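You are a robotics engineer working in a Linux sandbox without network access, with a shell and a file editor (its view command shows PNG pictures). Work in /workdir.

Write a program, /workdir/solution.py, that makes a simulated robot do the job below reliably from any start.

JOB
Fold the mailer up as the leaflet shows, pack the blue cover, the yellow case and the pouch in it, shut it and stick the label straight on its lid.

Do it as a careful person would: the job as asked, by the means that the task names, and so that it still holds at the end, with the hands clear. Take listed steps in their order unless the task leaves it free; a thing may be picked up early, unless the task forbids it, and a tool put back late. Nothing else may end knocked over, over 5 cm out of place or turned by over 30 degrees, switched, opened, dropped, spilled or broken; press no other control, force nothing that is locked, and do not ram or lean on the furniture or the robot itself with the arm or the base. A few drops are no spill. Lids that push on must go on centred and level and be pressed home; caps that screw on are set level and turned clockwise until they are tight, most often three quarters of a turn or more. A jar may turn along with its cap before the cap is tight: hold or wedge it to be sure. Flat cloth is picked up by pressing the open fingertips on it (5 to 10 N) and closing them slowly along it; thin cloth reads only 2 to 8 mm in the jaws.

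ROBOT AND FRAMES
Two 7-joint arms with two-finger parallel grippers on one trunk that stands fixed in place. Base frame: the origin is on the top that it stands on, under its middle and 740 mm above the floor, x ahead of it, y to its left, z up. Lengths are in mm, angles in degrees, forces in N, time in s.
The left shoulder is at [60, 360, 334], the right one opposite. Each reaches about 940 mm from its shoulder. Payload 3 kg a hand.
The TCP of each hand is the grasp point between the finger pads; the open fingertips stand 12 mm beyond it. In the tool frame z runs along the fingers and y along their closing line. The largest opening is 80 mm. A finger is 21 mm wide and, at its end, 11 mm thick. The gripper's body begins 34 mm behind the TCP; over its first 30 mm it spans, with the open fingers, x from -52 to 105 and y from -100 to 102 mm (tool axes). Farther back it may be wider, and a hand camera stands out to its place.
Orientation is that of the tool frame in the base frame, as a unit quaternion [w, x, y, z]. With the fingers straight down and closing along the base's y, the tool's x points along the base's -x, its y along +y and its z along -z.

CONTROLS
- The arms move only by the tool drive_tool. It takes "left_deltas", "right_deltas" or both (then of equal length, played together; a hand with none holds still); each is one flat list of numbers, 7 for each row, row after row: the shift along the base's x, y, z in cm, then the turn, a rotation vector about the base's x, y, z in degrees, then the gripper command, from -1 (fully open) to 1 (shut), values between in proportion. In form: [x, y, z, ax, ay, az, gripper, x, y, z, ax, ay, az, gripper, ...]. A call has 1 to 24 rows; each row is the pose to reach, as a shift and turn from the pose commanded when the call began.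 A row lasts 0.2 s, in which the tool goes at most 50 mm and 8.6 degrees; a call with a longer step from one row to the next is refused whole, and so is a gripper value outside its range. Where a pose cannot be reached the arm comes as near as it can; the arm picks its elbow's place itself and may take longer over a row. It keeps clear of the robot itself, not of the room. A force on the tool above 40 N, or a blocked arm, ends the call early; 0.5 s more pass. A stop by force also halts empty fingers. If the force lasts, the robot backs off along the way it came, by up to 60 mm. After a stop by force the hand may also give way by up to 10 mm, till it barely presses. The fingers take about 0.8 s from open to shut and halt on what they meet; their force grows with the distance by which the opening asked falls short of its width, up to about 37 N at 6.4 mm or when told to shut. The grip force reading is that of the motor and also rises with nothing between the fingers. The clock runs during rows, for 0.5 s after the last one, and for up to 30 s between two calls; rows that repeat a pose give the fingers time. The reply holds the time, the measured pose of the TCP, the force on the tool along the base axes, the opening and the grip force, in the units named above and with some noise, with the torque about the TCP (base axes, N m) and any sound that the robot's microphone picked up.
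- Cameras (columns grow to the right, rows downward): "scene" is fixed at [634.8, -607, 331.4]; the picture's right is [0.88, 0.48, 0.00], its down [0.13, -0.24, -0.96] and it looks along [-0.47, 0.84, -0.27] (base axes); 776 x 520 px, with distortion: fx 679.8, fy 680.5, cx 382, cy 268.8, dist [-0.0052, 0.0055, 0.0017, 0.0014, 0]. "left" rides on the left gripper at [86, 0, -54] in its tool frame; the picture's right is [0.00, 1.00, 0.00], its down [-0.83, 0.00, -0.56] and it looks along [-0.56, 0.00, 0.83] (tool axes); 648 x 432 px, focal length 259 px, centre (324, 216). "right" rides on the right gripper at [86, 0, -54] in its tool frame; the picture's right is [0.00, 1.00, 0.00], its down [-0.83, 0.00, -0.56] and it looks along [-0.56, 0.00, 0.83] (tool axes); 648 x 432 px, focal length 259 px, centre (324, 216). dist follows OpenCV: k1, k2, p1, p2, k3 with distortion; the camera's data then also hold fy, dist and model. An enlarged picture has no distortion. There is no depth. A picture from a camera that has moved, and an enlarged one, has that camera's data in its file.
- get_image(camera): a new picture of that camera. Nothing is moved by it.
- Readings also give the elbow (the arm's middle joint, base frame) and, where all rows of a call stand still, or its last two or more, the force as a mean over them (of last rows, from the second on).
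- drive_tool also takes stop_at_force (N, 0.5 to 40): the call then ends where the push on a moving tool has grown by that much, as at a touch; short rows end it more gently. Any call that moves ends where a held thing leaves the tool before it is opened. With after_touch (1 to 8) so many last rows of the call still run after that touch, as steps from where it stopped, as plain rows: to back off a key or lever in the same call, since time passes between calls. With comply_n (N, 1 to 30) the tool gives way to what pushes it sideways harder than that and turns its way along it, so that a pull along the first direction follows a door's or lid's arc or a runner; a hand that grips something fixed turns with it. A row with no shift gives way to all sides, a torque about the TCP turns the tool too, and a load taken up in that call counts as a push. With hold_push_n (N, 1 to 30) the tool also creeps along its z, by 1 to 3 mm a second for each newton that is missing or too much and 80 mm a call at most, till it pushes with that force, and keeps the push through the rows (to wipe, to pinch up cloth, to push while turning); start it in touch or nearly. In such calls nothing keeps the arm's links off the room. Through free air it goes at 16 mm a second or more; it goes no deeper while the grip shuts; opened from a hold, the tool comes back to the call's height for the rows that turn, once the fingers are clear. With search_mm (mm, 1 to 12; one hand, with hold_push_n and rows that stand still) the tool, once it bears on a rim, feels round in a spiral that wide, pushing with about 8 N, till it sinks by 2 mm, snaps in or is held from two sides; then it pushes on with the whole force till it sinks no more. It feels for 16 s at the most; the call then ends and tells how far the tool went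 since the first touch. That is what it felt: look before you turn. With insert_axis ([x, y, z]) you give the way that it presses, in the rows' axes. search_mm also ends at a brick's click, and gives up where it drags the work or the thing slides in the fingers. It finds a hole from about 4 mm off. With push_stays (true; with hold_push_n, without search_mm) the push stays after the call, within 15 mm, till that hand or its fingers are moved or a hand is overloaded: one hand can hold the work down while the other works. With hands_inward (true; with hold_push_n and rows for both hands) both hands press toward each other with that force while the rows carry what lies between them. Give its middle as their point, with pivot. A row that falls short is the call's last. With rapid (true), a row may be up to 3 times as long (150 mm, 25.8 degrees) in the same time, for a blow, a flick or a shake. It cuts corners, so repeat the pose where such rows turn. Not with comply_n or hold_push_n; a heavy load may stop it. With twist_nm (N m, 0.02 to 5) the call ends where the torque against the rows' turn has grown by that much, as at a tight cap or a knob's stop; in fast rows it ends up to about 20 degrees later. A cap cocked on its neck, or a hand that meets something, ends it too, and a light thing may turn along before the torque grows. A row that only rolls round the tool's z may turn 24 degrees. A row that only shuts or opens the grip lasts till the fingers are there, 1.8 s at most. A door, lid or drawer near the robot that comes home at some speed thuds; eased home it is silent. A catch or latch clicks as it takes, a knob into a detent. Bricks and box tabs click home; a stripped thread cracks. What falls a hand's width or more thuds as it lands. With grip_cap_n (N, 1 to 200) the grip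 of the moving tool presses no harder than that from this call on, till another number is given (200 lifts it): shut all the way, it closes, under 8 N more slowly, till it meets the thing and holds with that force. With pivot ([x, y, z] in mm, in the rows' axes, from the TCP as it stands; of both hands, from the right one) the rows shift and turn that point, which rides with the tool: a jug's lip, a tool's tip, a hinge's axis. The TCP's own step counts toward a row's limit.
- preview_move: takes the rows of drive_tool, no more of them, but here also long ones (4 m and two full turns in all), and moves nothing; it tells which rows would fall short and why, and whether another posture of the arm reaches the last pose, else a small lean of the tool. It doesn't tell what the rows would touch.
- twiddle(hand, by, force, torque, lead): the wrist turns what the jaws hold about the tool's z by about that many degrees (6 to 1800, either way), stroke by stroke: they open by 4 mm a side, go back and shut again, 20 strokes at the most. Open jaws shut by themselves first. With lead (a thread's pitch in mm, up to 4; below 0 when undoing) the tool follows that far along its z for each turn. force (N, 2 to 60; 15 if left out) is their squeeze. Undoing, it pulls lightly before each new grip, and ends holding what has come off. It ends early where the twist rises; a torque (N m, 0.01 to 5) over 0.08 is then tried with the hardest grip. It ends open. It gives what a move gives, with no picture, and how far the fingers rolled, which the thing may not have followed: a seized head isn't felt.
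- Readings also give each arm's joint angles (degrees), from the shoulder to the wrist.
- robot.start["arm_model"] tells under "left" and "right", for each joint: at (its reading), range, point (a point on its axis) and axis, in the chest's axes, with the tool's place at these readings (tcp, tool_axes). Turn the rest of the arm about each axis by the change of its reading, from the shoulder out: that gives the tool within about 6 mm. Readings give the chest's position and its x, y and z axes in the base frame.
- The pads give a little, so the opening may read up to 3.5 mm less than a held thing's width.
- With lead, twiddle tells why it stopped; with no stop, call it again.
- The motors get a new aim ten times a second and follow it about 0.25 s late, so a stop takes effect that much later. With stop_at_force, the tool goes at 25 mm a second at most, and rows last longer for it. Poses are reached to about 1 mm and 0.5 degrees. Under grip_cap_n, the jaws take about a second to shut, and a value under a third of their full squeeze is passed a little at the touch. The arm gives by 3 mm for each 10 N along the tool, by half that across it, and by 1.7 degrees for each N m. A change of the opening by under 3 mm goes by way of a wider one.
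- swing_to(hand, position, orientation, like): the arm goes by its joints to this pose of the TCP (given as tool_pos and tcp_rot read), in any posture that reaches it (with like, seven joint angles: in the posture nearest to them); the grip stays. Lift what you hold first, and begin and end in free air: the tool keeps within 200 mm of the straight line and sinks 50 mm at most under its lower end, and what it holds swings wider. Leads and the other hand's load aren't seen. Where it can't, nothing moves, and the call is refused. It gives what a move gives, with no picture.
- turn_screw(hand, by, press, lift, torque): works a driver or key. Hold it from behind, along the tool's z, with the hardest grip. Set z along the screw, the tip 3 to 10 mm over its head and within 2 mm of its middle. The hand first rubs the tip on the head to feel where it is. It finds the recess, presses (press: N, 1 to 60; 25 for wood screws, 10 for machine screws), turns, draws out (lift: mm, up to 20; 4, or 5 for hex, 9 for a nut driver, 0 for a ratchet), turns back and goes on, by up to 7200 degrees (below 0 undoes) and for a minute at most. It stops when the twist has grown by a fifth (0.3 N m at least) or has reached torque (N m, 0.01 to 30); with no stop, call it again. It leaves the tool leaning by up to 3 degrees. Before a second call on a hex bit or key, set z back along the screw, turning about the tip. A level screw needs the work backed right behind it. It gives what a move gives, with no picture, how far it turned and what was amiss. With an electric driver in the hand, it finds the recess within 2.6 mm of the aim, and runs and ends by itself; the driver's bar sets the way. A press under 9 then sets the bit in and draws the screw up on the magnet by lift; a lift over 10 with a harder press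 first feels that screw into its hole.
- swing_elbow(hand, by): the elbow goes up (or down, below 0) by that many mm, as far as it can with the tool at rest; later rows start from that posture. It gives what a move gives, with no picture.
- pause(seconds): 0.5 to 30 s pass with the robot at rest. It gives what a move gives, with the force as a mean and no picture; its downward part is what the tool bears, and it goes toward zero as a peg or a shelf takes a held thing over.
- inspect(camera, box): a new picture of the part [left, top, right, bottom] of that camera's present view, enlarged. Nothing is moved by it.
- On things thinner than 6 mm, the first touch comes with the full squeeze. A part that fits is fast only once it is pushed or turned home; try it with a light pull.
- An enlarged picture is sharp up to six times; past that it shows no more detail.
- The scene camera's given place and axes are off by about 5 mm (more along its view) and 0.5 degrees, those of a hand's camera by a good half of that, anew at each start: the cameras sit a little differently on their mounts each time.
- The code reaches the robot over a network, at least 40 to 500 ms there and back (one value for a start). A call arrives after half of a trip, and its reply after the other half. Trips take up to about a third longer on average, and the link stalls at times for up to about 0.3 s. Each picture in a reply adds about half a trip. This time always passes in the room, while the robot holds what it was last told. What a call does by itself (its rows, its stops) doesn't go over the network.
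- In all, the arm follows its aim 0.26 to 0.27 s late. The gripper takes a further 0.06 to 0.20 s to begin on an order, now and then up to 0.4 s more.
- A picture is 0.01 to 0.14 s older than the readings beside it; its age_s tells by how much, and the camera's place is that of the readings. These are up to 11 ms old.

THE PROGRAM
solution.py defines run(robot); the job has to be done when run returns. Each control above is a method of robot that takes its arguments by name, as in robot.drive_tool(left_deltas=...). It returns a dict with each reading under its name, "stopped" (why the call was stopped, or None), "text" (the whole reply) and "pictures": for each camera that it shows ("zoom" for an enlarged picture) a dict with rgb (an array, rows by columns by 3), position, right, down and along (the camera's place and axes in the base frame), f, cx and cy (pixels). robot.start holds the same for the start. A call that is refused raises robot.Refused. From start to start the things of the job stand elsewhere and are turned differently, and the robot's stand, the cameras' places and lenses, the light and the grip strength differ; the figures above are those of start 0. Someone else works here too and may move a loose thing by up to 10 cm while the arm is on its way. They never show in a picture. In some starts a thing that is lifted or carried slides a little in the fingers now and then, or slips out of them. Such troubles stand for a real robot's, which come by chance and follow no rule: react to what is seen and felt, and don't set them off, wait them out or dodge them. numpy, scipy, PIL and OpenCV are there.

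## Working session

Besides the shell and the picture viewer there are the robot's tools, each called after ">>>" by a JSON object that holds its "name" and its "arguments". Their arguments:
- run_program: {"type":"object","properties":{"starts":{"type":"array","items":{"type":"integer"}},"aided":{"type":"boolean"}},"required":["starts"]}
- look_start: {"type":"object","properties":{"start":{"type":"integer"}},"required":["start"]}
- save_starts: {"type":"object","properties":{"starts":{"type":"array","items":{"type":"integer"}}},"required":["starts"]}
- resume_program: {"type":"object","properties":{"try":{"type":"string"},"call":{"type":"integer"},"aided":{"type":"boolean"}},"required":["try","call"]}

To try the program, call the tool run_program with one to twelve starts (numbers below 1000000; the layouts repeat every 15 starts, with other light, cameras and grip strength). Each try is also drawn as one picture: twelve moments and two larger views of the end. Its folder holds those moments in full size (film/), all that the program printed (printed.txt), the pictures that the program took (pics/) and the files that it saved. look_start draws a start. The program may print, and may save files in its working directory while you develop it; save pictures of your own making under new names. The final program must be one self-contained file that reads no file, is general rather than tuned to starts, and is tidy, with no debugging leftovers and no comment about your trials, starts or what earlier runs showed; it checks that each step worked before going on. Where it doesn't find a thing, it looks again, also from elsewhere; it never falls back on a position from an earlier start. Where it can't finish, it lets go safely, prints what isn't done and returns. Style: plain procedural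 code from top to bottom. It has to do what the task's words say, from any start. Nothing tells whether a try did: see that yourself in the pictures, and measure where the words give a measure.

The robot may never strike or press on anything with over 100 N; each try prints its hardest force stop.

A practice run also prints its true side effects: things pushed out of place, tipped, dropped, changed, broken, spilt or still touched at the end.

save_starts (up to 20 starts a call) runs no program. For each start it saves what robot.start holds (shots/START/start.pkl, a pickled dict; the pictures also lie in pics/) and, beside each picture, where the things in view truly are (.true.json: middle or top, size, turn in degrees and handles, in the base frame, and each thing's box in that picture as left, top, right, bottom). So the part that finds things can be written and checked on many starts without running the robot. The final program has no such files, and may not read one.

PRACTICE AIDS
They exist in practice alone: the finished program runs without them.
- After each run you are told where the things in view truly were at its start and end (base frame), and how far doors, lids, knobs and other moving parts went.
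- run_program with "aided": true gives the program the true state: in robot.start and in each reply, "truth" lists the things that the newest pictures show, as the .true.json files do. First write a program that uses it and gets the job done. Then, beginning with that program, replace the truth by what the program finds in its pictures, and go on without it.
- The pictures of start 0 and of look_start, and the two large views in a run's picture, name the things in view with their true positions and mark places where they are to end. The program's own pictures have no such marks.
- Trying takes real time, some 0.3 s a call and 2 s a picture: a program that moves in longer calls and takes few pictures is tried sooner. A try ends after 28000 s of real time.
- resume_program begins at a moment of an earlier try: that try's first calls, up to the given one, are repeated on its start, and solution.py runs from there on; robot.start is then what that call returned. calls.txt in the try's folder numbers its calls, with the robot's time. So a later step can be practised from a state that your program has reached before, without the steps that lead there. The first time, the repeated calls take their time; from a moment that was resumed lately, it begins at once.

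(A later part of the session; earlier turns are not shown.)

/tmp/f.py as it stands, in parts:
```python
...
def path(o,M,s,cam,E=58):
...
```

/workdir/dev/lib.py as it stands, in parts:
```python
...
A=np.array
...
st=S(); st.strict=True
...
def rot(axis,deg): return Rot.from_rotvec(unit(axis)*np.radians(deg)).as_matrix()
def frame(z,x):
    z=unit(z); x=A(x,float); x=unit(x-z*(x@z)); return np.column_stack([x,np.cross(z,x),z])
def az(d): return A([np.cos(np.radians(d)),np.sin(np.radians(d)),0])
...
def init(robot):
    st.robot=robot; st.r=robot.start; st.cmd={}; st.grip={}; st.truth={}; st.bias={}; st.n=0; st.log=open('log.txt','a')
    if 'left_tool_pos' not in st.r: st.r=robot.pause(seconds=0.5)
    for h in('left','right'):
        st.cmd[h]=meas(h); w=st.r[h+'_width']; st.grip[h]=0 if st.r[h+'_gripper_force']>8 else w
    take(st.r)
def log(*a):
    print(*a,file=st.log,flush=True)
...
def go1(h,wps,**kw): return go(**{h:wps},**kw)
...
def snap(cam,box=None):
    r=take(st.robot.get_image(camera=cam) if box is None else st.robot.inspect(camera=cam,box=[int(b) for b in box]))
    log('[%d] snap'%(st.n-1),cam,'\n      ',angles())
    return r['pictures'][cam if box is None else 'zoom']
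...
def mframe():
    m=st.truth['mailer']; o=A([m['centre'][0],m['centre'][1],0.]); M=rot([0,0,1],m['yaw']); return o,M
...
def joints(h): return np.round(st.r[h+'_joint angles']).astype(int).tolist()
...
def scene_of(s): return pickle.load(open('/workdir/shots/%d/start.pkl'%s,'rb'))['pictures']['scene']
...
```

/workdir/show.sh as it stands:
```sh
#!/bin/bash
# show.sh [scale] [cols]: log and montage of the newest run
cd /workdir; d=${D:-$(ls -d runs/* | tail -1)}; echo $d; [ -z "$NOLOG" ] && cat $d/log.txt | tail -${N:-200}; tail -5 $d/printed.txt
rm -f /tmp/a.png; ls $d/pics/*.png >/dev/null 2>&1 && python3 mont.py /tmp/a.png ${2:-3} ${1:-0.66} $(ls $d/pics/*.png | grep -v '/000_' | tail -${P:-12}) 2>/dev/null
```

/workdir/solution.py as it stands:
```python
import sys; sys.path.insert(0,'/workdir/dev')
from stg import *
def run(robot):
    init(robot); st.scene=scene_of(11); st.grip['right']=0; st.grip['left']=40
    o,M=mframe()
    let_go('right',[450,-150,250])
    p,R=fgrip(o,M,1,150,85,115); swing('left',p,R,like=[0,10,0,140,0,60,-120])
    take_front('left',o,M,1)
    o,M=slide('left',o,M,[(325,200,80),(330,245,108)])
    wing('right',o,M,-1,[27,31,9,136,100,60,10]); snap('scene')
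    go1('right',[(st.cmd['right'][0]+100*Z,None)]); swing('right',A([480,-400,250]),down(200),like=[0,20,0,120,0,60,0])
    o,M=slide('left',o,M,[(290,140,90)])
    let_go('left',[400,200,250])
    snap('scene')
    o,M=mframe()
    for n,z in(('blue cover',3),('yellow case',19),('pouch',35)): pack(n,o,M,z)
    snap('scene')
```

```bash
cd /workdir; cat dev/stg.py
```

```text
from lib import *
def pinch_flat(o,M):
    X,Y,Z=M.T; z=Y*cd(45)+X*sd(45); R=frame(z,-np.cross(Z,z)); p=o-95*X-114*Y+1.5*Z
    return p,R,z
def C_slide():
    o,M=mframe(); X,Y,Z=M.T
    go(right=[(A([400,-150,300]),down(180),0)])
    p,R,z=pinch_flat(o,M)
    swing('left',p-80*z+120*Z+A([40,0,0]),R,like=[36,60,-2,86,-8,118,-96])
    go(left=[(p-50*z+A([20,0,0]),R,30),(p-30*z,R,30)]); go(left=[(p,R,30)],v=10); go(left=[(p,R,0,3)])
    o,M=slide('left',o,M,[(290,264,91),(315,335,180)]); X,Y,Z=M.T
    p,R=st.cmd['left']; log(joints('left'))
    go(left=[(p,R,40,3),(p-40*R[:,2]+A([30,0,0]),R),(p-40*R[:,2]+A([40,0,150]),R)])
def D_hold():
    o,M=mframe(); X,Y,Z=M.T
    R=frame(-Z*cd(22)+sd(22)*Y,-Y); p=o+15*X-36*Y+18.5*Z
    swing('left',p+100*Z+A([30,0,0]),R,like=[-34,29,-2,155,-113,-20,-14])
    go(left=[(p-25*R[:,2],R,60),(p-6*R[:,2],R,60)]); touch('left',R[:,2],v=2); hold('left',25); log(joints('left'))
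def D_fold():
    o,M=mframe(); X,Y,Z=M.T
    def aim(p,l=0): return rot(Y,-l)@frame(-Y*cd(p)-Z*sd(p),Z)
    def P(x,r,t): return o+x*X+59*Y+1.5*Z+r*(Y*cd(t)+Z*sd(t))
    R1=aim(48,18)
    go(right=[tipwp(P(-62,256,0)+80*Z,R1,0)])
    go(right=[tipwp(P(-62,256,0)-19*Z,R1)],v=20); go(right=[tipwp(P(-62,233,0)-19*Z,R1),tipwp(P(-62,231,0)+4*Z,R1),tipwp(P(-62,222,4),R1)],v=6)
    def Q(t): return tipwp(P(-62+t*.3,215,t),aim(np.interp(t,[10,60],[48,22]),np.interp(t,[10,50],[18,0])))
    go(right=[Q(t) for t in range(10,96,5)],v=20,tag='95')
    def C(t):
        R=aim(np.interp(t,[100,140],[22,35])); return tipwp(P(-20,48,t)+1.5*(Y*sd(t)-Z*cd(t))+10.5*R[:,0]*np.clip((t-90)/40,0,1),R)
    go(right=[C(92)],v=15,tag='down')
    go(right=[C(t) for t in range(95,151,5)],v=10,tag='150'); pause(8)
    go(right=[C(t) for t in range(140,49,-10)]+[(C(50)[0]+90*Y+10*Z,None)],v=20,tag='back')
def E_back():
    o,M=mframe(); X,Y,Z=M.T
    p,R=st.cmd['left']
    go(left=[(p-30*R[:,2],R),(p-60*Y+100*Z+A([30,0,0]),R)],right=[(None,None),(A([400,-100,300]),None)])
    p,R,z=pinch_flat(o,M)
    swing('left',p-60*z+120*Z+A([40,0,0]),R,like=[60,50,-20,110,-30,130,-96])
    go(left=[(p-50*z+A([20,0,0]),R,30),(p-30*z,R,30)]); go(left=[(p,R,30)],v=10); go(left=[(p,R,0,3)])
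    o,M=slide('left',o,M,[(345,320,170),(358,270,135),(355,252,115),(320,250,100)]); X,Y,Z=M.T
    p,R=st.cmd['left']; log(joints('left'))
    go(left=[(p,R,30,3),(p-40*R[:,2]+A([10,0,0]),R)])
def E_front():
    o,M=mframe(); X,Y,Z=M.T
    R=frame(Y,X); p=o+60*X-104*Y+1.5*Z
    go(left=[(p-60*Y-70*X,R,30),(p-45*Y,R,30)]); go(left=[(p,R,30)],v=10); go(left=[(p,R,0,3)])
    go(left=arc(p,R,o-59*Y+1.5*Z,-X,0,90,5),tag='F90'); log(joints('left'))
def ear(h,o,M,s,t,th):
    X,Y,Z=M.T; out=s*X; u=cd(th)*t*Y+sd(th)*Z; m=sd(th)*t*Y-cd(th)*Z
    H=o+105*out+t*59*Y+1.5*Z; R=frame(-out*cd(22)-u*sd(22),u)
    def W(a,lead,w=40,up=0,n=None): return tipwp(H+a*out+(lead+29.2)*m+35*u+up*Z,R,w,n)
    go1(h,[W(85,25,up=15)],tag='ear'); go1(h,[W(44,25),W(44,25,n=2)],v=20)
    go1(h,[W(44,-5),W(38,-22),W(28,-35),W(-14,-35)],v=8,tag='sweep')
    go1(h,[W(-14,-35,14,n=4)],tag='squeeze'); pause(6)
    go1(h,[W(-14,-35,40,n=3),W(20,-35),W(85,-35,up=15)],v=15,tag='out'); log(joints(h))
def wall(h,o,M,s,like,E=58):
    X,Y,Z=M.T; out=s*X; H=o+108*out+1.5*Z-5*Y; w=42
    def d(a): return out*cd(a)+Z*sd(a)
    def pose(lead,E,w=w,n=None):
        R=frame(-d(E),-Y); return tipwp(lead+(9.2+w/2)*d(E-90),R,w,n)
    def lift(w1,c,E):
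        Q=H+63.5*d(w1)+6.5*d(w1+c/2)+60*d(w1+c)-1.5*d(w1+c+90)
        return pose(Q-20*d(max(w1+c,E)),E)
    def back(z,E,w=w,a=2.5,n=None):
        return tipwp(H+a*out+z*Z-w/2*d(E-90),frame(-d(E),-Y),w,n)
    swing(h,*pose(H+150*out+110*Z,E)[:2],like=like)
    go1(h,[pose(H+146*out-18*Z,E)],v=20); go1(h,[pose(H+121*out-18*Z,E)],v=10)
    K=A([(0,0),(10,8),(30,20),(60,38),(85,54)])
    go1(h,[lift(a,np.interp(a,*K.T),E) for a in range(0,41,5)],v=12,tag='w40')
    go1(h,[lift(a,np.interp(a,*K.T),E) for a in range(45,86,5)],v=12,tag='w85')
    go1(h,[back(57,60,a=4),back(48,68)],v=6,w=4,tag='over')
    go1(h,[back(38,80),back(25,90)],v=6,w=4,tag='down'); log(joints(h))
    go1(h,[back(25,90,x,n=2) for x in(36,30,24,18)],tag='close')
    go1(h,[back(25,90,12,n=2),back(25,90,7,a=0.5,n=4)],tag='squeeze')
def fpose(o,M,x,r,th,skew):
    """pinch on the front wall standing at th degrees"""
    X,Y,Z=M.T; u=-Y*cd(th)+Z*sd(th); z=-u*cd(skew)-X*sd(skew)
    return o+x*X-59*Y+1.5*Z+r*u, frame(z,X*cd(skew)-u*sd(skew))
def E_back():
    o,M=mframe(); X,Y,Z=M.T
    p,R=st.cmd['left']
    go(left=[(p-30*R[:,2],R),(p-60*Y+100*Z+A([30,0,0]),R)],right=[(None,None),(A([420,-200,300]),None)])
    p,R=fpose(o,M,-95,55,0,-45); z=R[:,2]
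    swing('left',p-60*z+120*Z+A([40,0,0]),R,like=[60,50,-20,110,-30,130,-96])
    go(left=[(p-50*z+A([20,0,0]),R,30),(p-30*z,R,30)]); go(left=[(p,R,30),(p,R,30,2)],v=10); go(left=[(p,R,0,3)])
    go(left=[fpose(o,M,-95,55,t,-45) for t in range(5,91,5)],tag='F90'); log(joints('left'))
    o,M=slide('left',o,M,[(345,320,170),(358,270,135),(355,252,120),(335,250,110)]); X,Y,Z=M.T; log(joints('left'))
    go(left=[fpose(o,M,-95,55,t,-45) for t in range(85,49,-5)],tag='F50')
    p,R=st.cmd['left']
    go(left=[(p,R,40,3),(p-50*R[:,2],R)]); log(joints('left'))
def E_front(th=50):
    o,M=mframe(); X,Y,Z=M.T
    go(left=[(*fpose(o,M,0,120,th,0),40),(*fpose(o,M,92,90,th,18),40),(None,None,None,2)]); go(left=[fpose(o,M,80,48,th,18),(None,None,None,2)],v=10); go(left=[(None,None,0,3)])
    go(left=[fpose(o,M,80,48,t,18) for t in range(th,91,5)]+[(None,None,None,2)],tag='F90'); log(joints('left'))
def ear(h,o,M,s,t,th,r=40):
    X,Y,Z=M.T; out=s*X; u=cd(th)*t*Y+sd(th)*Z; m=sd(th)*t*Y-cd(th)*Z
    H=o+105*out+t*59*Y+1.5*Z; R=frame(-out*cd(22)-u*sd(22),u)
    def W(a,lead,w=40,up=0,n=None): return tipwp(H+a*out+(lead+29.2)*m+r*u+up*Z,R,w,n)
    go1(h,[W(75,25,up=45)],tag='ear'); go1(h,[W(50,25,up=12),W(44,25),W(44,25,n=2)],v=20)
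    go1(h,[W(44,-5),W(38,-22),W(28,-35),W(-14,-35)],v=8,tag='sweep')
    go1(h,[W(-14,-35,14,n=4)],tag='squeeze'); pause(6)
    go1(h,[W(-14,-35,40,n=3),W(20,-35),W(50,-35,up=12),W(75,-35,up=45)],v=15,tag='out'); log(joints(h))
def wallpose(o,M,s,z,cam=-1,y=-5):
    X,Y,Z=M.T; return o+105*s*X+y*Y+z*Z,frame(-Z,cam*Y)
def G_swap():
    o,M=mframe(); X,Y,Z=M.T
    go(right=[(*wallpose(o,M,-1,80),30),(None,None,None,2)]); go(right=[wallpose(o,M,-1,36),(None,None,None,2)],v=15); go(right=[(None,None,0,3)])
    p,R=st.cmd['left']
    go(left=[(p,R,30,3),(p-60*R[:,2],R),(A([400,450,250]),R)])
    o,M=slide('right',o,M,[(335,200,90),(305,140,55)]); log(joints('right'))
def G_ears():
    o,M=mframe(); X,Y,Z=M.T
    R=frame(-X*cd(22)-Z*sd(22),Z)
    swing('left',o+200*X-113*Y+130*Z,R,like=[9,38,-25,128,67,88,10])
    ear('left',o,M,1,-1,88); ear('left',o,M,1,1,84)
def slide2(hs,o,M,poses,**kw):
    loc={h:(M.T@(st.cmd[h][0]-o),M.T@st.cmd[h][1]) for h in hs}; cur=A([o[0],o[1],np.degrees(np.arctan2(M[1,0],M[0,0]))]); w={h:[] for h in hs}
    for q in poses:
        q=A(q,float); d=q-cur; d[2]=(d[2]+180)%360-180; k=int(max(np.linalg.norm(d[:2])/10,abs(d[2])/3))+1
        for i in range(1,k+1):
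            c=cur+d*i/k; Mi=rot(Z,c[2])
            for h in hs: w[h].append((A([c[0],c[1],0])+Mi@loc[h][0],Mi@loc[h][1],None,1))
        cur=cur+d
    go(**w,tag='slide',**kw); return A([cur[0],cur[1],0]),rot(Z,cur[2])
def wall(h,o,M,s,like,cam,y0,to,E=58):
    X,Y,Z=M.T; out=s*X; H=o+108*out+1.5*Z+y0*Y; w=42
    def d(a): return out*cd(a)+Z*sd(a)
    def pose(lead,E,w=w,n=None):
        R=frame(-d(E),cam*Y); return tipwp(lead+(9.2+w/2)*d(E-90),R,w,n)
    def lift(w1,c,E):
        Q=H+63.5*d(w1)+6.5*d(w1+c/2)+60*d(w1+c)-1.5*d(w1+c+90)
        return pose(Q-20*d(max(w1+c,E)),E)
    def back(z,E,w=w,a=2.5,n=None):
        return tipwp(H+a*out+z*Z-w/2*d(E-90),frame(-d(E),cam*Y),w,n)
    swing(h,*pose(H+150*out+110*Z,E)[:2],like=like)
    go1(h,[pose(H+146*out-18*Z,E)],v=20); go1(h,[pose(H+121*out-18*Z,E)],v=10)
    K=A([(0,0),(10,8),(30,20),(60,38),(85,54)])
    go1(h,[lift(a,np.interp(a,*K.T),E) for a in range(0,86,5)],v=12,tag='w85')
    go1(h,[back(57,60,a=4),back(48,68),back(38,80),back(27,90)],v=6,w=4,tag='down'); log(joints(h))
    st.strict=False
    go1(h,[back(27,90,x,n=2) for x in(36,30,25)],tag='close')
    o,M=slide2(['left','right'],o,M,[to]); X,Y,Z=M.T; out=s*X
    p,R=st.cmd[h]
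    go1(h,[(p,R,None,12)],hold_push_n=15,tag='press15')
    p,R=st.cmd[h]; p=p+out*(105-(p-o)@out)
    go1(h,[(p,R,9,8)],hold_push_n=15,tag='close9')
    go1(h,[(None,None,9,12)],hold_push_n=28,tag='press28')
    go1(h,[(None,None,9,6)],tag='still')
    st.strict=True
def fgrip(o,M,s,r,th,x=80):
    X,Y,Z=M.T; u=-Y*cd(th)+Z*sd(th)
    return o+s*x*X-59*Y+1.5*Z+r*u, frame(-u*cd(18)-s*X*sd(18),s*X)
def let_go(h,park):
    p,R=st.cmd[h]; go1(h,[(p,R,30,3),(p-60*R[:,2],R),(A(park,float),R)],tag='let go')
def take_front(h,o,M,s,th=85):
    go1(h,[(*fgrip(o,M,s,130,th,105),30)]); go1(h,[fgrip(o,M,s,85,th,92),(None,None,None,2)]); go1(h,[fgrip(o,M,s,48,th),(None,None,None,2)],v=12); go1(h,[(None,None,0,3)],tag='F grip'); log(joints(h))
def G_swap():
    o,M=mframe(); X,Y,Z=M.T
    let_go('left',[400,450,250]); step('right',60*Z)
    take_front('right',o,M,-1)
    o,M=slide('right',o,M,[(325,200,90),(305,140,55)]); log(joints('right'))
def wall(h,o,M,s,like,cam,y0,to,E=58):
    X,Y,Z=M.T; out=s*X; H=o+108*out+1.5*Z+y0*Y; w=42
    def d(a): return out*cd(a)+Z*sd(a)
    def pose(lead,E,w=w,n=None):
        R=frame(-d(E),cam*Y); return tipwp(lead+(9.2+w/2)*d(E-90),R,w,n)
    def lift(w1,c,E):
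        Q=H+63.5*d(w1)+6.5*d(w1+c/2)+60*d(w1+c)-1.5*d(w1+c+90)
        return pose(Q-20*d(max(w1+c,E)),E)
    def back(z,E,w=w,a=2.5,n=None):
        return tipwp(H+a*out+z*Z-w/2*d(E-90),frame(-d(E),cam*Y),w,n)
    swing(h,*pose(H+150*out+110*Z,E)[:2],like=like)
    go1(h,[pose(H+148*out-20*Z,E)],v=20); go1(h,[pose(H+126*out-20*Z,E)],v=10)
    K=A([(0,0),(10,8),(30,20),(60,38),(85,54)])
    go1(h,[lift(a,np.interp(a,*K.T),E) for a in range(0,86,5)],v=12,tag='w85')
    go1(h,[back(57,60,a=4),back(48,68),back(38,80),back(27,90)],v=6,w=4,tag='down'); log(joints(h))
    st.strict=False
    go1(h,[back(27,90,x,n=2) for x in(36,30,25)],tag='close')
    o,M=slide2(['left','right'],o,M,[to]); X,Y,Z=M.T; out=s*X
    p,R=st.cmd[h]
    go1(h,[(p,R,None,12)],hold_push_n=15,tag='press15')
    p,R=st.cmd[h]; p=p+out*(105-(p-o)@out)
    go1(h,[(p,R,9,8)],hold_push_n=15,tag='close9')
    for k in range(3):
        r=go1(h,[(None,None,9,12)],hold_push_n=28,tag='press28')
        if 'heard' in r: break
    st.strict=True
def wing(h,o,M,s,like,ph=19):
    X,Y,Z=M.T; out=s*X; u=sd(ph)*Y+cd(ph)*Z; m=cd(ph)*Y-sd(ph)*Z
    H=o+98*out+65.6*Y+64.7*Z+48*u; R=frame(-out*cd(4)-u*sd(4),u)
    def W(a,lead,w=40,up=0,n=None): return tipwp(H+a*out+(lead+29.2)*m+up*Z,R,w,n)
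    go1(h,[(None,None,40,1)]); swing(h,*W(100,20,up=40)[:2],like=like)
    go1(h,[W(75,20),W(40,20),W(40,20,n=2)],v=20,tag='wing')
    go1(h,[W(40,-12),W(35,-28)],v=8,tag='sweep1'); go1(h,[W(22,-40),W(0,-38),W(-20,-35)],v=8,tag='sweep2')
    go1(h,[W(-20,-35,12,n=4)],tag='squeeze'); pause(6)
    go1(h,[W(-20,-35,40,n=3),W(20,-35),W(75,-35,up=30)],v=15,tag='out'); log(joints(h))
def up_from_wall(h):
    p,R=st.cmd[h]; go1(h,[(p+4*Z,R,30,4),(p+70*Z,R),(p+90*Z+A([70,0,0]),R)],tag='up')
def wall(h,o,M,s,like,cam,y0,to):
    X,Y,Z=M.T; out=s*X; H=o+108*out+1.5*Z+y0*Y; L=62 if abs(y0)<8 else 65
    def d(a): return out*cd(a)+Z*sd(a)
    def pose(lead,E): return tipwp(lead+34.2*d(E-90),frame(-d(E),cam*Y),50)
    def lift(w1):
        c=np.interp(w1,[0,10,30,60,85],[0,8,20,38,54]); E=np.interp(w1,[20,70],[55,44])
        Q=H+63.5*d(w1)+6.5*d(w1+c/2)+np.interp(w1,[10,60],[L+1,56])*d(w1+c)-1.5*d(w1+c+90)
        return pose(Q-20*d(max(w1+c,E)),E)
    def back(z,E,w,n=None): return tipwp(H+2.5*out+z*Z-w/2*d(E-90),frame(-d(E),cam*Y),w,n)
    swing(h,*pose(H+150*out+110*Z,55)[:2],like=like)
    go1(h,[pose(H+152*out-20*Z,55)],v=20); go1(h,[lift(0)],v=10)
    go1(h,[lift(a) for a in range(5,86,5)],v=14,tag='w85')
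    go1(h,[back(45,55,50)],v=6,w=4,tag='over')
    go1(h,[back(40,72,50),back(34,84,50),back(27,90,42,3)],v=6,w=4,tag='down'); log(joints(h))
    go1(h,[back(27,90,x,n=2) for x in(36,30,25)],tag='close')
    o,M=slide2(['left','right'],o,M,[to]); X,Y,Z=M.T; out=s*X
    p,R=st.cmd[h]
    go1(h,[(p,R,None,10)],hold_push_n=15,tag='press15')
    p,R=st.cmd[h]; p=p+out*(105-(p-o)@out)
    go1(h,[(p,R,9,8)],hold_push_n=15,tag='close9')
    for k in range(3):
        r=go1(h,[(None,None,9,12)],hold_push_n=28,tag='press28')
        if 'heard' in r: break
    return o,M
def pack(name,o,M,zrest,h='right'):
    X,Y,Z=M.T; t=st.truth[name]; c=A(t['centre'],float); ax=az(t['yaw'])
    ax=ax*np.sign(ax@X); R=frame(-Z,-ax); g=A([c[0],c[1],24.])
    go1(h,[(A([c[0],c[1],230]),R,70)]); go1(h,[(g+40*Z,R),(g+40*Z,R,None,2)]); go1(h,[(g,R),(g,R,None,2)],v=15); go1(h,[(g,R,0,4)],tag='grip '+name)
    go1(h,[(g+30*Z,R)],v=15); pause(1,'weigh')
    Rl=rot(X,15)@frame(-Z,-X); q=o-15*Y+max(45,zrest+8+10+7)*Z; up=-Rl[:,2]
    go1(h,[(g+110*Z,R),(q+90*up,Rl),(None,None,None,2)]); go1(h,[(q,Rl),(None,None,None,2)],v=15,tag='in')
    w=st.r[h+'_width']
    go1(h,[(q,Rl,w+7,4)],tag='release'); go1(h,[(q+90*up,Rl)],v=20,tag='out'); snap(h)
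    log(name,M.T@(A(st.truth[name]['centre'])-o),st.truth[name]['yaw'],st.truth[name]['tilt'])
def pack(name,o,M,zrest,h='left'):
    X,Y,Z=M.T; t=st.truth[name]; c=A(t['centre'],float); ax=az(t['yaw'])
    ax=ax*np.sign(ax@az(60)); R=frame(-Z,ax); g=A([c[0],c[1],24.])
    go1(h,[(A([c[0],c[1],130]),R,70)]); go1(h,[(g+40*Z,R),(g+40*Z,R,None,2)]); go1(h,[(g,R),(g,R,None,2)],v=15); go1(h,[(g,R,0,4)],tag='grip '+name); log(joints(h))
    go1(h,[(g+30*Z,R)],v=15); pause(1,'weigh')
    Rl=rot(X,15)@frame(-Z,X); q=o-15*Y+max(45,zrest+8+10+7)*Z; up=-Rl[:,2]
    go1(h,[(g+110*Z,R),(q+90*up,Rl),(None,None,None,2)]); go1(h,[(q,Rl),(None,None,None,2)],v=15,tag='in'); log(joints(h))
    w=st.r[h+'_width']
    go1(h,[(q,Rl,w+7,4)],tag='release'); go1(h,[(q+90*up,Rl)],v=20,tag='out'); snap(h)
    log(name,M.T@(A(st.truth[name]['centre'])-o),st.truth[name]['yaw'],st.truth[name]['tilt'])
```

```bash
cd /workdir; ls runs | tail -5; d=$(ls -d runs/* | tail -1); echo $d; ls $d; tail -40 $d/calls.txt | cut -c1-150; cat l.sh m.sh; cat dry.py
```

```text
042_start11
043_start11
044_start11
045_start11
046_start11
runs/046_start11
calls.txt
film
film.png
log.txt
pics
printed.txt
solution.py
118 295.9 s drive_tool
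119 296.8 s drive_tool
120 299.8 s swing_to
121 301.7 s drive_tool
122 303.7 s drive_tool
123 306.1 s drive_tool
124 307.8 s drive_tool
125 314.4 s pause
126 317.6 s drive_tool
127 317.6 s get_image
128 321.8 s drive_tool
129 325.2 s swing_to
130 326.5 s drive_tool
131 327.9 s drive_tool
132 329.6 s drive_tool
133 331.2 s drive_tool
134 335.2 s drive_tool
135 336.5 s drive_tool
136 338.9 s swing_to
137 340.9 s drive_tool
138 343.0 s drive_tool
139 345.3 s drive_tool
140 347.1 s drive_tool
141 353.7 s pause
142 356.8 s drive_tool
143 356.9 s get_image
144 358.1 s drive_tool
145 361.3 s swing_to
146 363.5 s drive_tool
147 366.4 s drive_tool
148 366.5 s get_image
149 369.2 s drive_tool
150 370.6 s drive_tool
151 372.2 s drive_tool
152 373.9 s drive_tool
153 374.9 s drive_tool
154 376.4 s pause
155 379.4 s drive_tool
156 381.1 s drive_tool
157 381.2 s get_image
#!/bin/bash
cd /workdir; ./show.sh ${1:-1} ${2:-2} | sed -E 's/ [a-z]+=-?0\b//g' | python3 -c "
import sys,re
s=sys.stdin.read(); s=re.sub(r' *\n {5,}',' ',s)
print('\n'.join(l[:${W:-270}] for l in s.split('\n')))"
#!/bin/bash
cd /workdir; W=400 ./l.sh $1 $2 | sed -E 's/ (lbe|lfe|liw|low|lwt|rbe|rfe|riw|row|rwt)=[0-9]+//g; s/the commanded pose is now the measured one//; s/stopped in //' | cut -c1-${C:-260}
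# dry.py x y yaw ql qr : kinematic dry run of solution.py
import sys,os,json,runpy; sys.path.insert(0,'/workdir/dev'); import kin
os.makedirs('/tmp/dry',exist_ok=True); os.chdir('/tmp/dry'); open('log.txt','w').close()
a=sys.argv[1:]; q=[json.loads(x) for x in a[3:]]+[None,None]
runpy.run_path('/workdir/solution.py')['run'](kin.Fake(q[0],q[1],[{'name':'mailer','centre':[float(a[0]),float(a[1]),2],'yaw':float(a[2]),'tilt':0}]+[{'name':n,'centre':[x,-100,14],'yaw':85,'tilt':0} for n,x in(('blue cover',140),('yellow case',220),('pouch',300))]))
import re
for l in open('log.txt'):
    if 'IK' in l: print(l.split('|')[0],l[l.index('IK'):].strip())
```

View /workdir/start0/pics/000_scene.png

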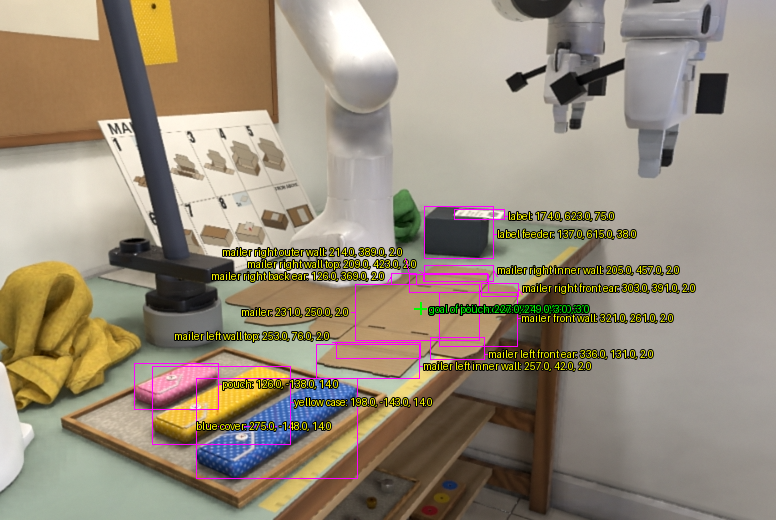

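```bash
cd /workdir; cat >> dev/stg.py <<'EOF'
def pack(name,o,M,zrest,h='left'):
    X,Y,Z=M.T; t=st.truth[name]; c=A(t['centre'],float); ax=az(t['yaw'])
    ax=ax*np.sign(ax@az(60)); R=frame(-Z,ax); g=A([c[0],c[1],24.])
    Rl=rot(X,15)@frame(-Z,X); q=o-15*Y+max(45,zrest+8+10+7)*Z; up=-Rl[:,2]
    via=[o-110*Y+150*Z,o-110*Y-170*X+150*Z]
    go1(h,[(via[0],Rl,70),(via[1],R),(A([c[0],c[1],110]),R),(g+40*Z,R),(g+40*Z,R,None,2)]); go1(h,[(g,R),(g,R,None,2)],v=15); go1(h,[(g,R,0,4)],tag='grip '+name); log(joints(h))
    go1(h,[(g+30*Z,R)],v=15)
    go1(h,[(g+90*Z,R),(via[1],R),(via[0],Rl),(q+90*up,Rl),(None,None,None,2)]); snap(h); go1(h,[(q,Rl),(None,None,None,2)],v=15,tag='in'); log(joints(h))
    w=st.r[h+'_width']
    go1(h,[(q,Rl,w+7,4)],tag='release'); go1(h,[(q+90*up,Rl)],v=20,tag='out'); snap(h)
    log(name,M.T@(A(st.truth[name]['centre'])-o),st.truth[name]['yaw'],st.truth[name]['tilt'])
EOF
cat > solution.py <<'EOF'
import sys; sys.path.insert(0,'/workdir/dev')
from stg import *
def run(robot):
    init(robot); st.scene=scene_of(11); st.grip['right']=40; st.grip['left']=30
    snap('scene')
    o,M=mframe()
    for n,z in(('blue cover',3),('yellow case',19),('pouch',35)): pack(n,o,M,z)
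    snap('scene')
EOF
```

```text
(no output)
```

>>> {"name": "resume_program", "arguments": {"try": "046_start11", "call": 148, "aided": true}}

```text
start 11: the program ran to its end; ended at 420 s after 32 calls; force stops 0; side effects: none; picture: runs/047_start11/film.png
truly, at the start (base frame, mm): mailer middle [254.0, 264.0, 2.0], turned 91.0 degrees; blue cover middle [135.0, -120.0, 14.0], turned 88.0 degrees; mailer inside top [250.0, 263.0, 3.0], turned 91.0 degrees; yellow case middle [212.0, -122.0, 14.0], turned 88.0 degrees; pouch middle [285.0, -124.0, 14.0], turned 88.0 degrees; label middle [233.0, 601.0, 75.0], turned 101.0 degrees; mailer right front ear middle [341.0, 397.0, 2.0], turned to -0.0 degrees (shut 90.0, open 0.0); mailer right inner wall middle [250.0, 473.0, 2.0], turned to 0.0 degrees (shut 90.0, open 0.0); mailer right wall top middle [251.0, 438.0, 2.0], turned to 0.0 degrees (shut 90.0, open 0.0); mailer right outer wall middle [251.0, 403.0, 2.0], turned to -0.0 degrees (shut 90.0, open 0.0); mailer front wall middle [345.0, 265.0, 2.0], turned to -0.0 degrees (shut 90.0, open 0.0); label feeder middle [196.0, 594.0, 38.0], turned 101.0 degrees; mailer left front ear middle [346.0, 134.0, 2.0], turned to -0.0 degrees (shut 90.0, open 0.0); mailer right back ear middle [162.0, 393.0, 2.0], turned to 0.0 degrees (shut 90.0, open 0.0)
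truly, at the end (base frame, mm): mailer middle [296.0, 154.0, 2.0], turned 92.0 degrees; blue cover middle [301.0, 152.0, 11.0], turned 92.0 degrees; yellow case middle [300.0, 147.0, 27.0], turned 92.0 degrees; pouch middle [294.0, 146.0, 43.0], turned 92.0 degrees; label middle [233.0, 601.0, 75.0], turned 101.0 degrees; mailer lid middle [210.0, 152.0, 118.0], turned to -15.5 degrees (shut 90.0, open 0.0); mailer front wall middle [358.0, 156.0, 33.0], turned to 84.1 degrees (shut 90.0, open 0.0); mailer left wall top middle [299.0, 49.0, 65.0], turned to 80.3 degrees (shut 90.0, open 0.0); mailer left lid wing middle [234.0, 52.0, 127.0], turned to 82.7 degrees (shut 90.0, open 0.0); mailer right lid wing middle [229.0, 250.0, 127.0], turned to 88.8 degrees (shut 90.0, open 0.0); mailer right wall top middle [293.0, 259.0, 65.0], turned to 89.4 degrees (shut 90.0, open 0.0); mailer back wall middle [234.0, 152.0, 33.0], turned to 84.4 degrees (shut 90.0, open 0.0); mailer left front ear middle [335.0, 50.0, 34.0], turned to 89.5 degrees (shut 90.0, open 0.0); mailer left inner wall middle [299.0, 53.0, 35.0], turned to 99.0 degrees (shut 90.0, open 0.0); mailer tuck flap middle [180.0, 151.0, 197.0], turned to 0.0 degrees (shut 90.0, open 0.0); mailer left outer wall middle [299.0, 46.0, 33.0], turned to 89.6 degrees (shut 90.0, open 0.0)
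truly, parts that move: mailer right front ear turns from 90 (shut) to 0 (open) degrees: -0 at the start, -0 to 89.5 on the way, 89.5 at the end; mailer right inner wall turns from 90 (shut) to 0 (open) degrees: 0 at the start, 0 to 90 on the way, 90 at the end; mailer right wall top turns from 90 (shut) to 0 (open) degrees: 0 at the start, 0 to 89.5 on the way, 89.4 at the end; mailer right outer wall turns from 90 (shut) to 0 (open) degrees: -0 at the start, -0 to 89.5 on the way, 89.5 at the end; mailer front wall turns from 90 (shut) to 0 (open) degrees: -0 at the start, -0 to 84.2 on the way, 84.1 at the end; mailer left front ear turns from 90 (shut) to 0 (open) degrees: -0 at the start, -0 to 89.5 on the way, 89.5 at the end; mailer right back ear turns from 90 (shut) to 0 (open) degrees: 0 at the start, 0 to 89.5 on the way, 89.5 at the end; mailer left inner wall turns from 90 (shut) to 0 (open) degrees: 98.8 at the start, 98.8 to 99 on the way, 99 at the end
```

```bash
cd /workdir; C=200 ./m.sh 0.8 3
```

```text
runs/047_start11
[1] snap scene M[287, 147, 2] y92 t0 fw=84 llw=83 l=-16 rlw=89
[2 t371]  | L [157.7, -86.8, 63.6] F[-0.2, -0.1, -0.4] w69.3 | R [479.9, -399.6, 249.6] F[-0.2, -0.2, -0.0] w40.1 M[287, 147, 2] y92 t0 bw=84 llw=83 l=-16
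[3 t372]  | L [157.3, -87.5, 25.9] F[0.0, -0.0, -0.3] w69.3 | R [479.9, -399.6, 249.6] F[0.2, -0.3, 0.3] w40.1 the left forearm leant on something, up to 4 N: M[289, 149, 2] y92 t0 bw=85 fw=84 llw=83 
[4 t374] grip blue cover | L [157.6, -86.5, 25.9] F[0.1, 1.0, 2.8] w48.8 | R [479.9, -399.6, 249.6] F[0.0, -0.0, -0.2] w40.1 M[289, 150, 2] y91 t0 bw=85 fw=84 llw=83 l=-16
[42, 29, 28, 140, -43, 19, 13]
[5 t375]  | L [158.4, -87.3, 54.5] F[0.3, 0.2, -0.8] w48.8 | R [479.9, -399.5, 249.6] F[-0.2, 0.1, 0.6] w40.1 M[289, 150, 2] y91 t0 bw=85 fw=84 llw=83 l=-16
[6 t380]  | L [324.5, 147.4, 130.1] F[-0.4, 0.1, -0.6] w48.8 | R [479.8, -399.5, 249.6] F[-0.1, -0.0, -0.1] w40.1 M[289, 150, 2] y91 t0 bw=85 fw=84 llw=83 l=-16 rlw=89
[7] snap left M[289, 150, 2] y91 t0 bw=85 fw=84 llw=83 l=-16 rlw=89
[8 t382] in | L [300.7, 146.2, 46.4] F[0.4, 0.0, 2.2] w48.8 | R [479.9, -399.5, 249.7] F[-0.5, 0.0, 0.0] w40.1 M[291, 150, 2] y92 t0 bw=85 fw=84
[-5, 13, 40, 161, 3, 20, -56]
[9 t383] release | L [300.4, 146.2, 46.7] F[-0.8, 0.4, 4.2] w55.7 | R [479.9, -399.5, 249.7] F[-0.1, -0.1, 0.1] w40.1 M[292, 150, 2] y92 t0 bw=84 fw=84
[10 t385] out | L [325.7, 148.1, 133.7] F[0.6, -0.2, -0.4] w55.8 | R [479.9, -399.5, 249.6] F[0.3, 0.2, -0.2] w40.1 M[293, 150, 2] y92 t0 bw=84 fw=84 llw=83 l=-16 rlw=89
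[11] snap left M[293, 150, 2] y92 t0 bw=84 fw=84 llw=83 l=-16 rlw=89
blue cover [  0.61549636 -11.02819859  11.        ] 93.0 0
[12 t389]  | L [233.0, -91.0, 65.9] F[-0.0, 0.0, -0.3] w69.7 | R [479.9, -399.5, 249.7] F[0.2, -0.1, 0.5] w40.1 M[293, 150, 2] y92 t0 bw=84 fw=84 llw=83 l=-16
[13 t390]  | L [231.5, -92.8, 24.6] F[-0.0, -0.1, -0.4] w69.7 | R [479.9, -399.5, 249.6] F[0.3, 0.2, 0.0] w40.1 M[296, 154, 2] y91 t0 bw=84 fw=84 llw=83 l=-15
[14 t392] grip yellow case | L [233.0, -92.8, 24.5] F[-0.6, 0.3, 2.8] w48.5 | R [479.9, -399.5, 249.7] F[0.4, 0.0, 0.1] w40.1 M[296, 154, 2] y91 t0 bw=84 fw=84 llw=83 l=-15
[34, 32, 29, 135, -43, 22, 5]
[15 t393]  | L [233.8, -91.7, 54.5] F[-0.4, 1.1, -0.2] w48.5 | R [479.9, -399.5, 249.6] F[0.4, 0.8, -0.2] w40.1 M[296, 154, 2] y91 t0 bw=84 fw=84 llw=83 l=-15
[16 t397]  | L [323.4, 148.4, 130.8] F[-0.6, -0.3, -0.6] w48.5 | R [479.9, -399.5, 249.6] F[0.2, -0.2, 0.1] w40.1 M[296, 154, 2] y91 t0 bw=84 fw=84 llw=83 l=-15 rlw=89
[17] snap left M[296, 154, 2] y91 t0 bw=84 fw=84 llw=83 l=-15 rlw=89
[18 t399] in | L [303.2, 146.3, 46.0] F[1.1, 1.0, 6.9] w48.5 | R [479.9, -399.6, 249.6] F[-0.1, 0.2, 0.2] w40.1 M[295, 154, 2] y91 t0 bw=84 fw=84 l=-18
[-8, 14, 42, 161, -1, 20, -53]
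[19 t402] release | L [303.5, 146.4, 46.9] F[-0.4, -0.0, 0.9] w55.4 | R [479.9, -399.5, 249.6] F[0.2, -0.0, -0.2] w40.1 M[295, 154, 2] y91 t0 bw=84 fw=84 l=-18
[20 t403] out | L [323.9, 146.8, 130.6] F[0.3, 0.2, 0.0] w55.8 | R [479.9, -399.5, 249.6] F[-0.1, 0.0, 0.8] w40.1 M[296, 154, 2] y92 t0 bw=84 fw=84 llw=83 l=-16 rlw=89
[21] snap left M[296, 154, 2] y92 t0 bw=84 fw=84 llw=83 l=-16 rlw=89
yellow case [ -0.45369346 -12.99208075  27.        ] 92.0 0
[22 t407]  | L [305.2, -98.5, 62.0] F[0.6, -0.3, -0.4] w69.7 | R [479.9, -399.5, 249.6] F[0.1, -0.2, 0.2] w40.1 M[296, 154, 2] y92 t0 bw=84 fw=84 llw=83 l=-16
[23 t408]  | L [308.8, -98.9, 23.6] F[0.2, -0.2, -0.2] w69.7 | R [479.9, -399.6, 249.6] F[-0.3, -0.1, -0.1] w40.1 M[296, 154, 2] y92 t0 bw=84 fw=84 llw=83 l=-16
[24 t410] grip pouch | L [307.5, -98.6, 24.7] F[-0.0, 0.1, 0.2] w40.4 | R [479.9, -399.5, 249.6] F[-0.0, 0.2, -0.0] w40.1 M[296, 154, 2] y92 t0 bw=84 fw=84 llw=83 l=-16
[26, 36, 31, 128, -42, 26, -4]
[25 t411]  | L [307.1, -96.9, 53.8] F[0.3, 0.1, -0.6] w40.4 | R [479.9, -399.5, 249.5] F[-0.5, 0.4, 0.4] w40.1 M[296, 154, 2] y92 t0 bw=84 fw=84 llw=83 l=-16
[26 t415]  | L [323.9, 147.8, 145.4] F[-0.7, -0.2, -0.2] w40.4 | R [479.9, -399.5, 249.6] F[-0.0, -0.0, -0.1] w40.1 M[296, 154, 2] y92 t0 bw=84 fw=84 llw=83 l=-16 rlw=89
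[27] snap left M[296, 154, 2] y92 t0 bw=84 fw=84 llw=83 l=-16 rlw=89
[28 t417] in | L [299.8, 146.7, 60.0] F[0.1, -0.2, -0.5] w40.4 | R [479.9, -399.5, 249.6] F[-0.4, -0.1, -0.0] w40.1 M[296, 154, 2] y92 t0 bw=84 fw=84 l=-16
[-14, 10, 50, 162, 4, 23, -56]
[29 t418] release | L [300.9, 147.8, 60.8] F[0.2, 0.0, -0.2] w47.6 | R [479.9, -399.5, 249.6] F[0.3, 0.2, -0.0] w40.1 M[296, 154, 2] y92 t0 bw=84 fw=84 l=-16
[30 t420] out | L [325.5, 148.2, 148.4] F[-0.3, -0.6, 0.6] w47.6 | R [479.9, -399.5, 249.5] F[0.1, -0.3, 0.9] w40.1 M[296, 154, 2] y92 t0 bw=84 fw=84 llw=83 l=-16 rlw=89
[31] snap left M[296, 154, 2] y92 t0 bw=84 fw=84 llw=83 l=-16 rlw=89
pouch [-1.2436873  -6.96083629 43.        ] 92.0 0
[32] snap scene M[296, 154, 2] y92 t0 bw=84 fw=84 llw=83 l=-16 rlw=89
```

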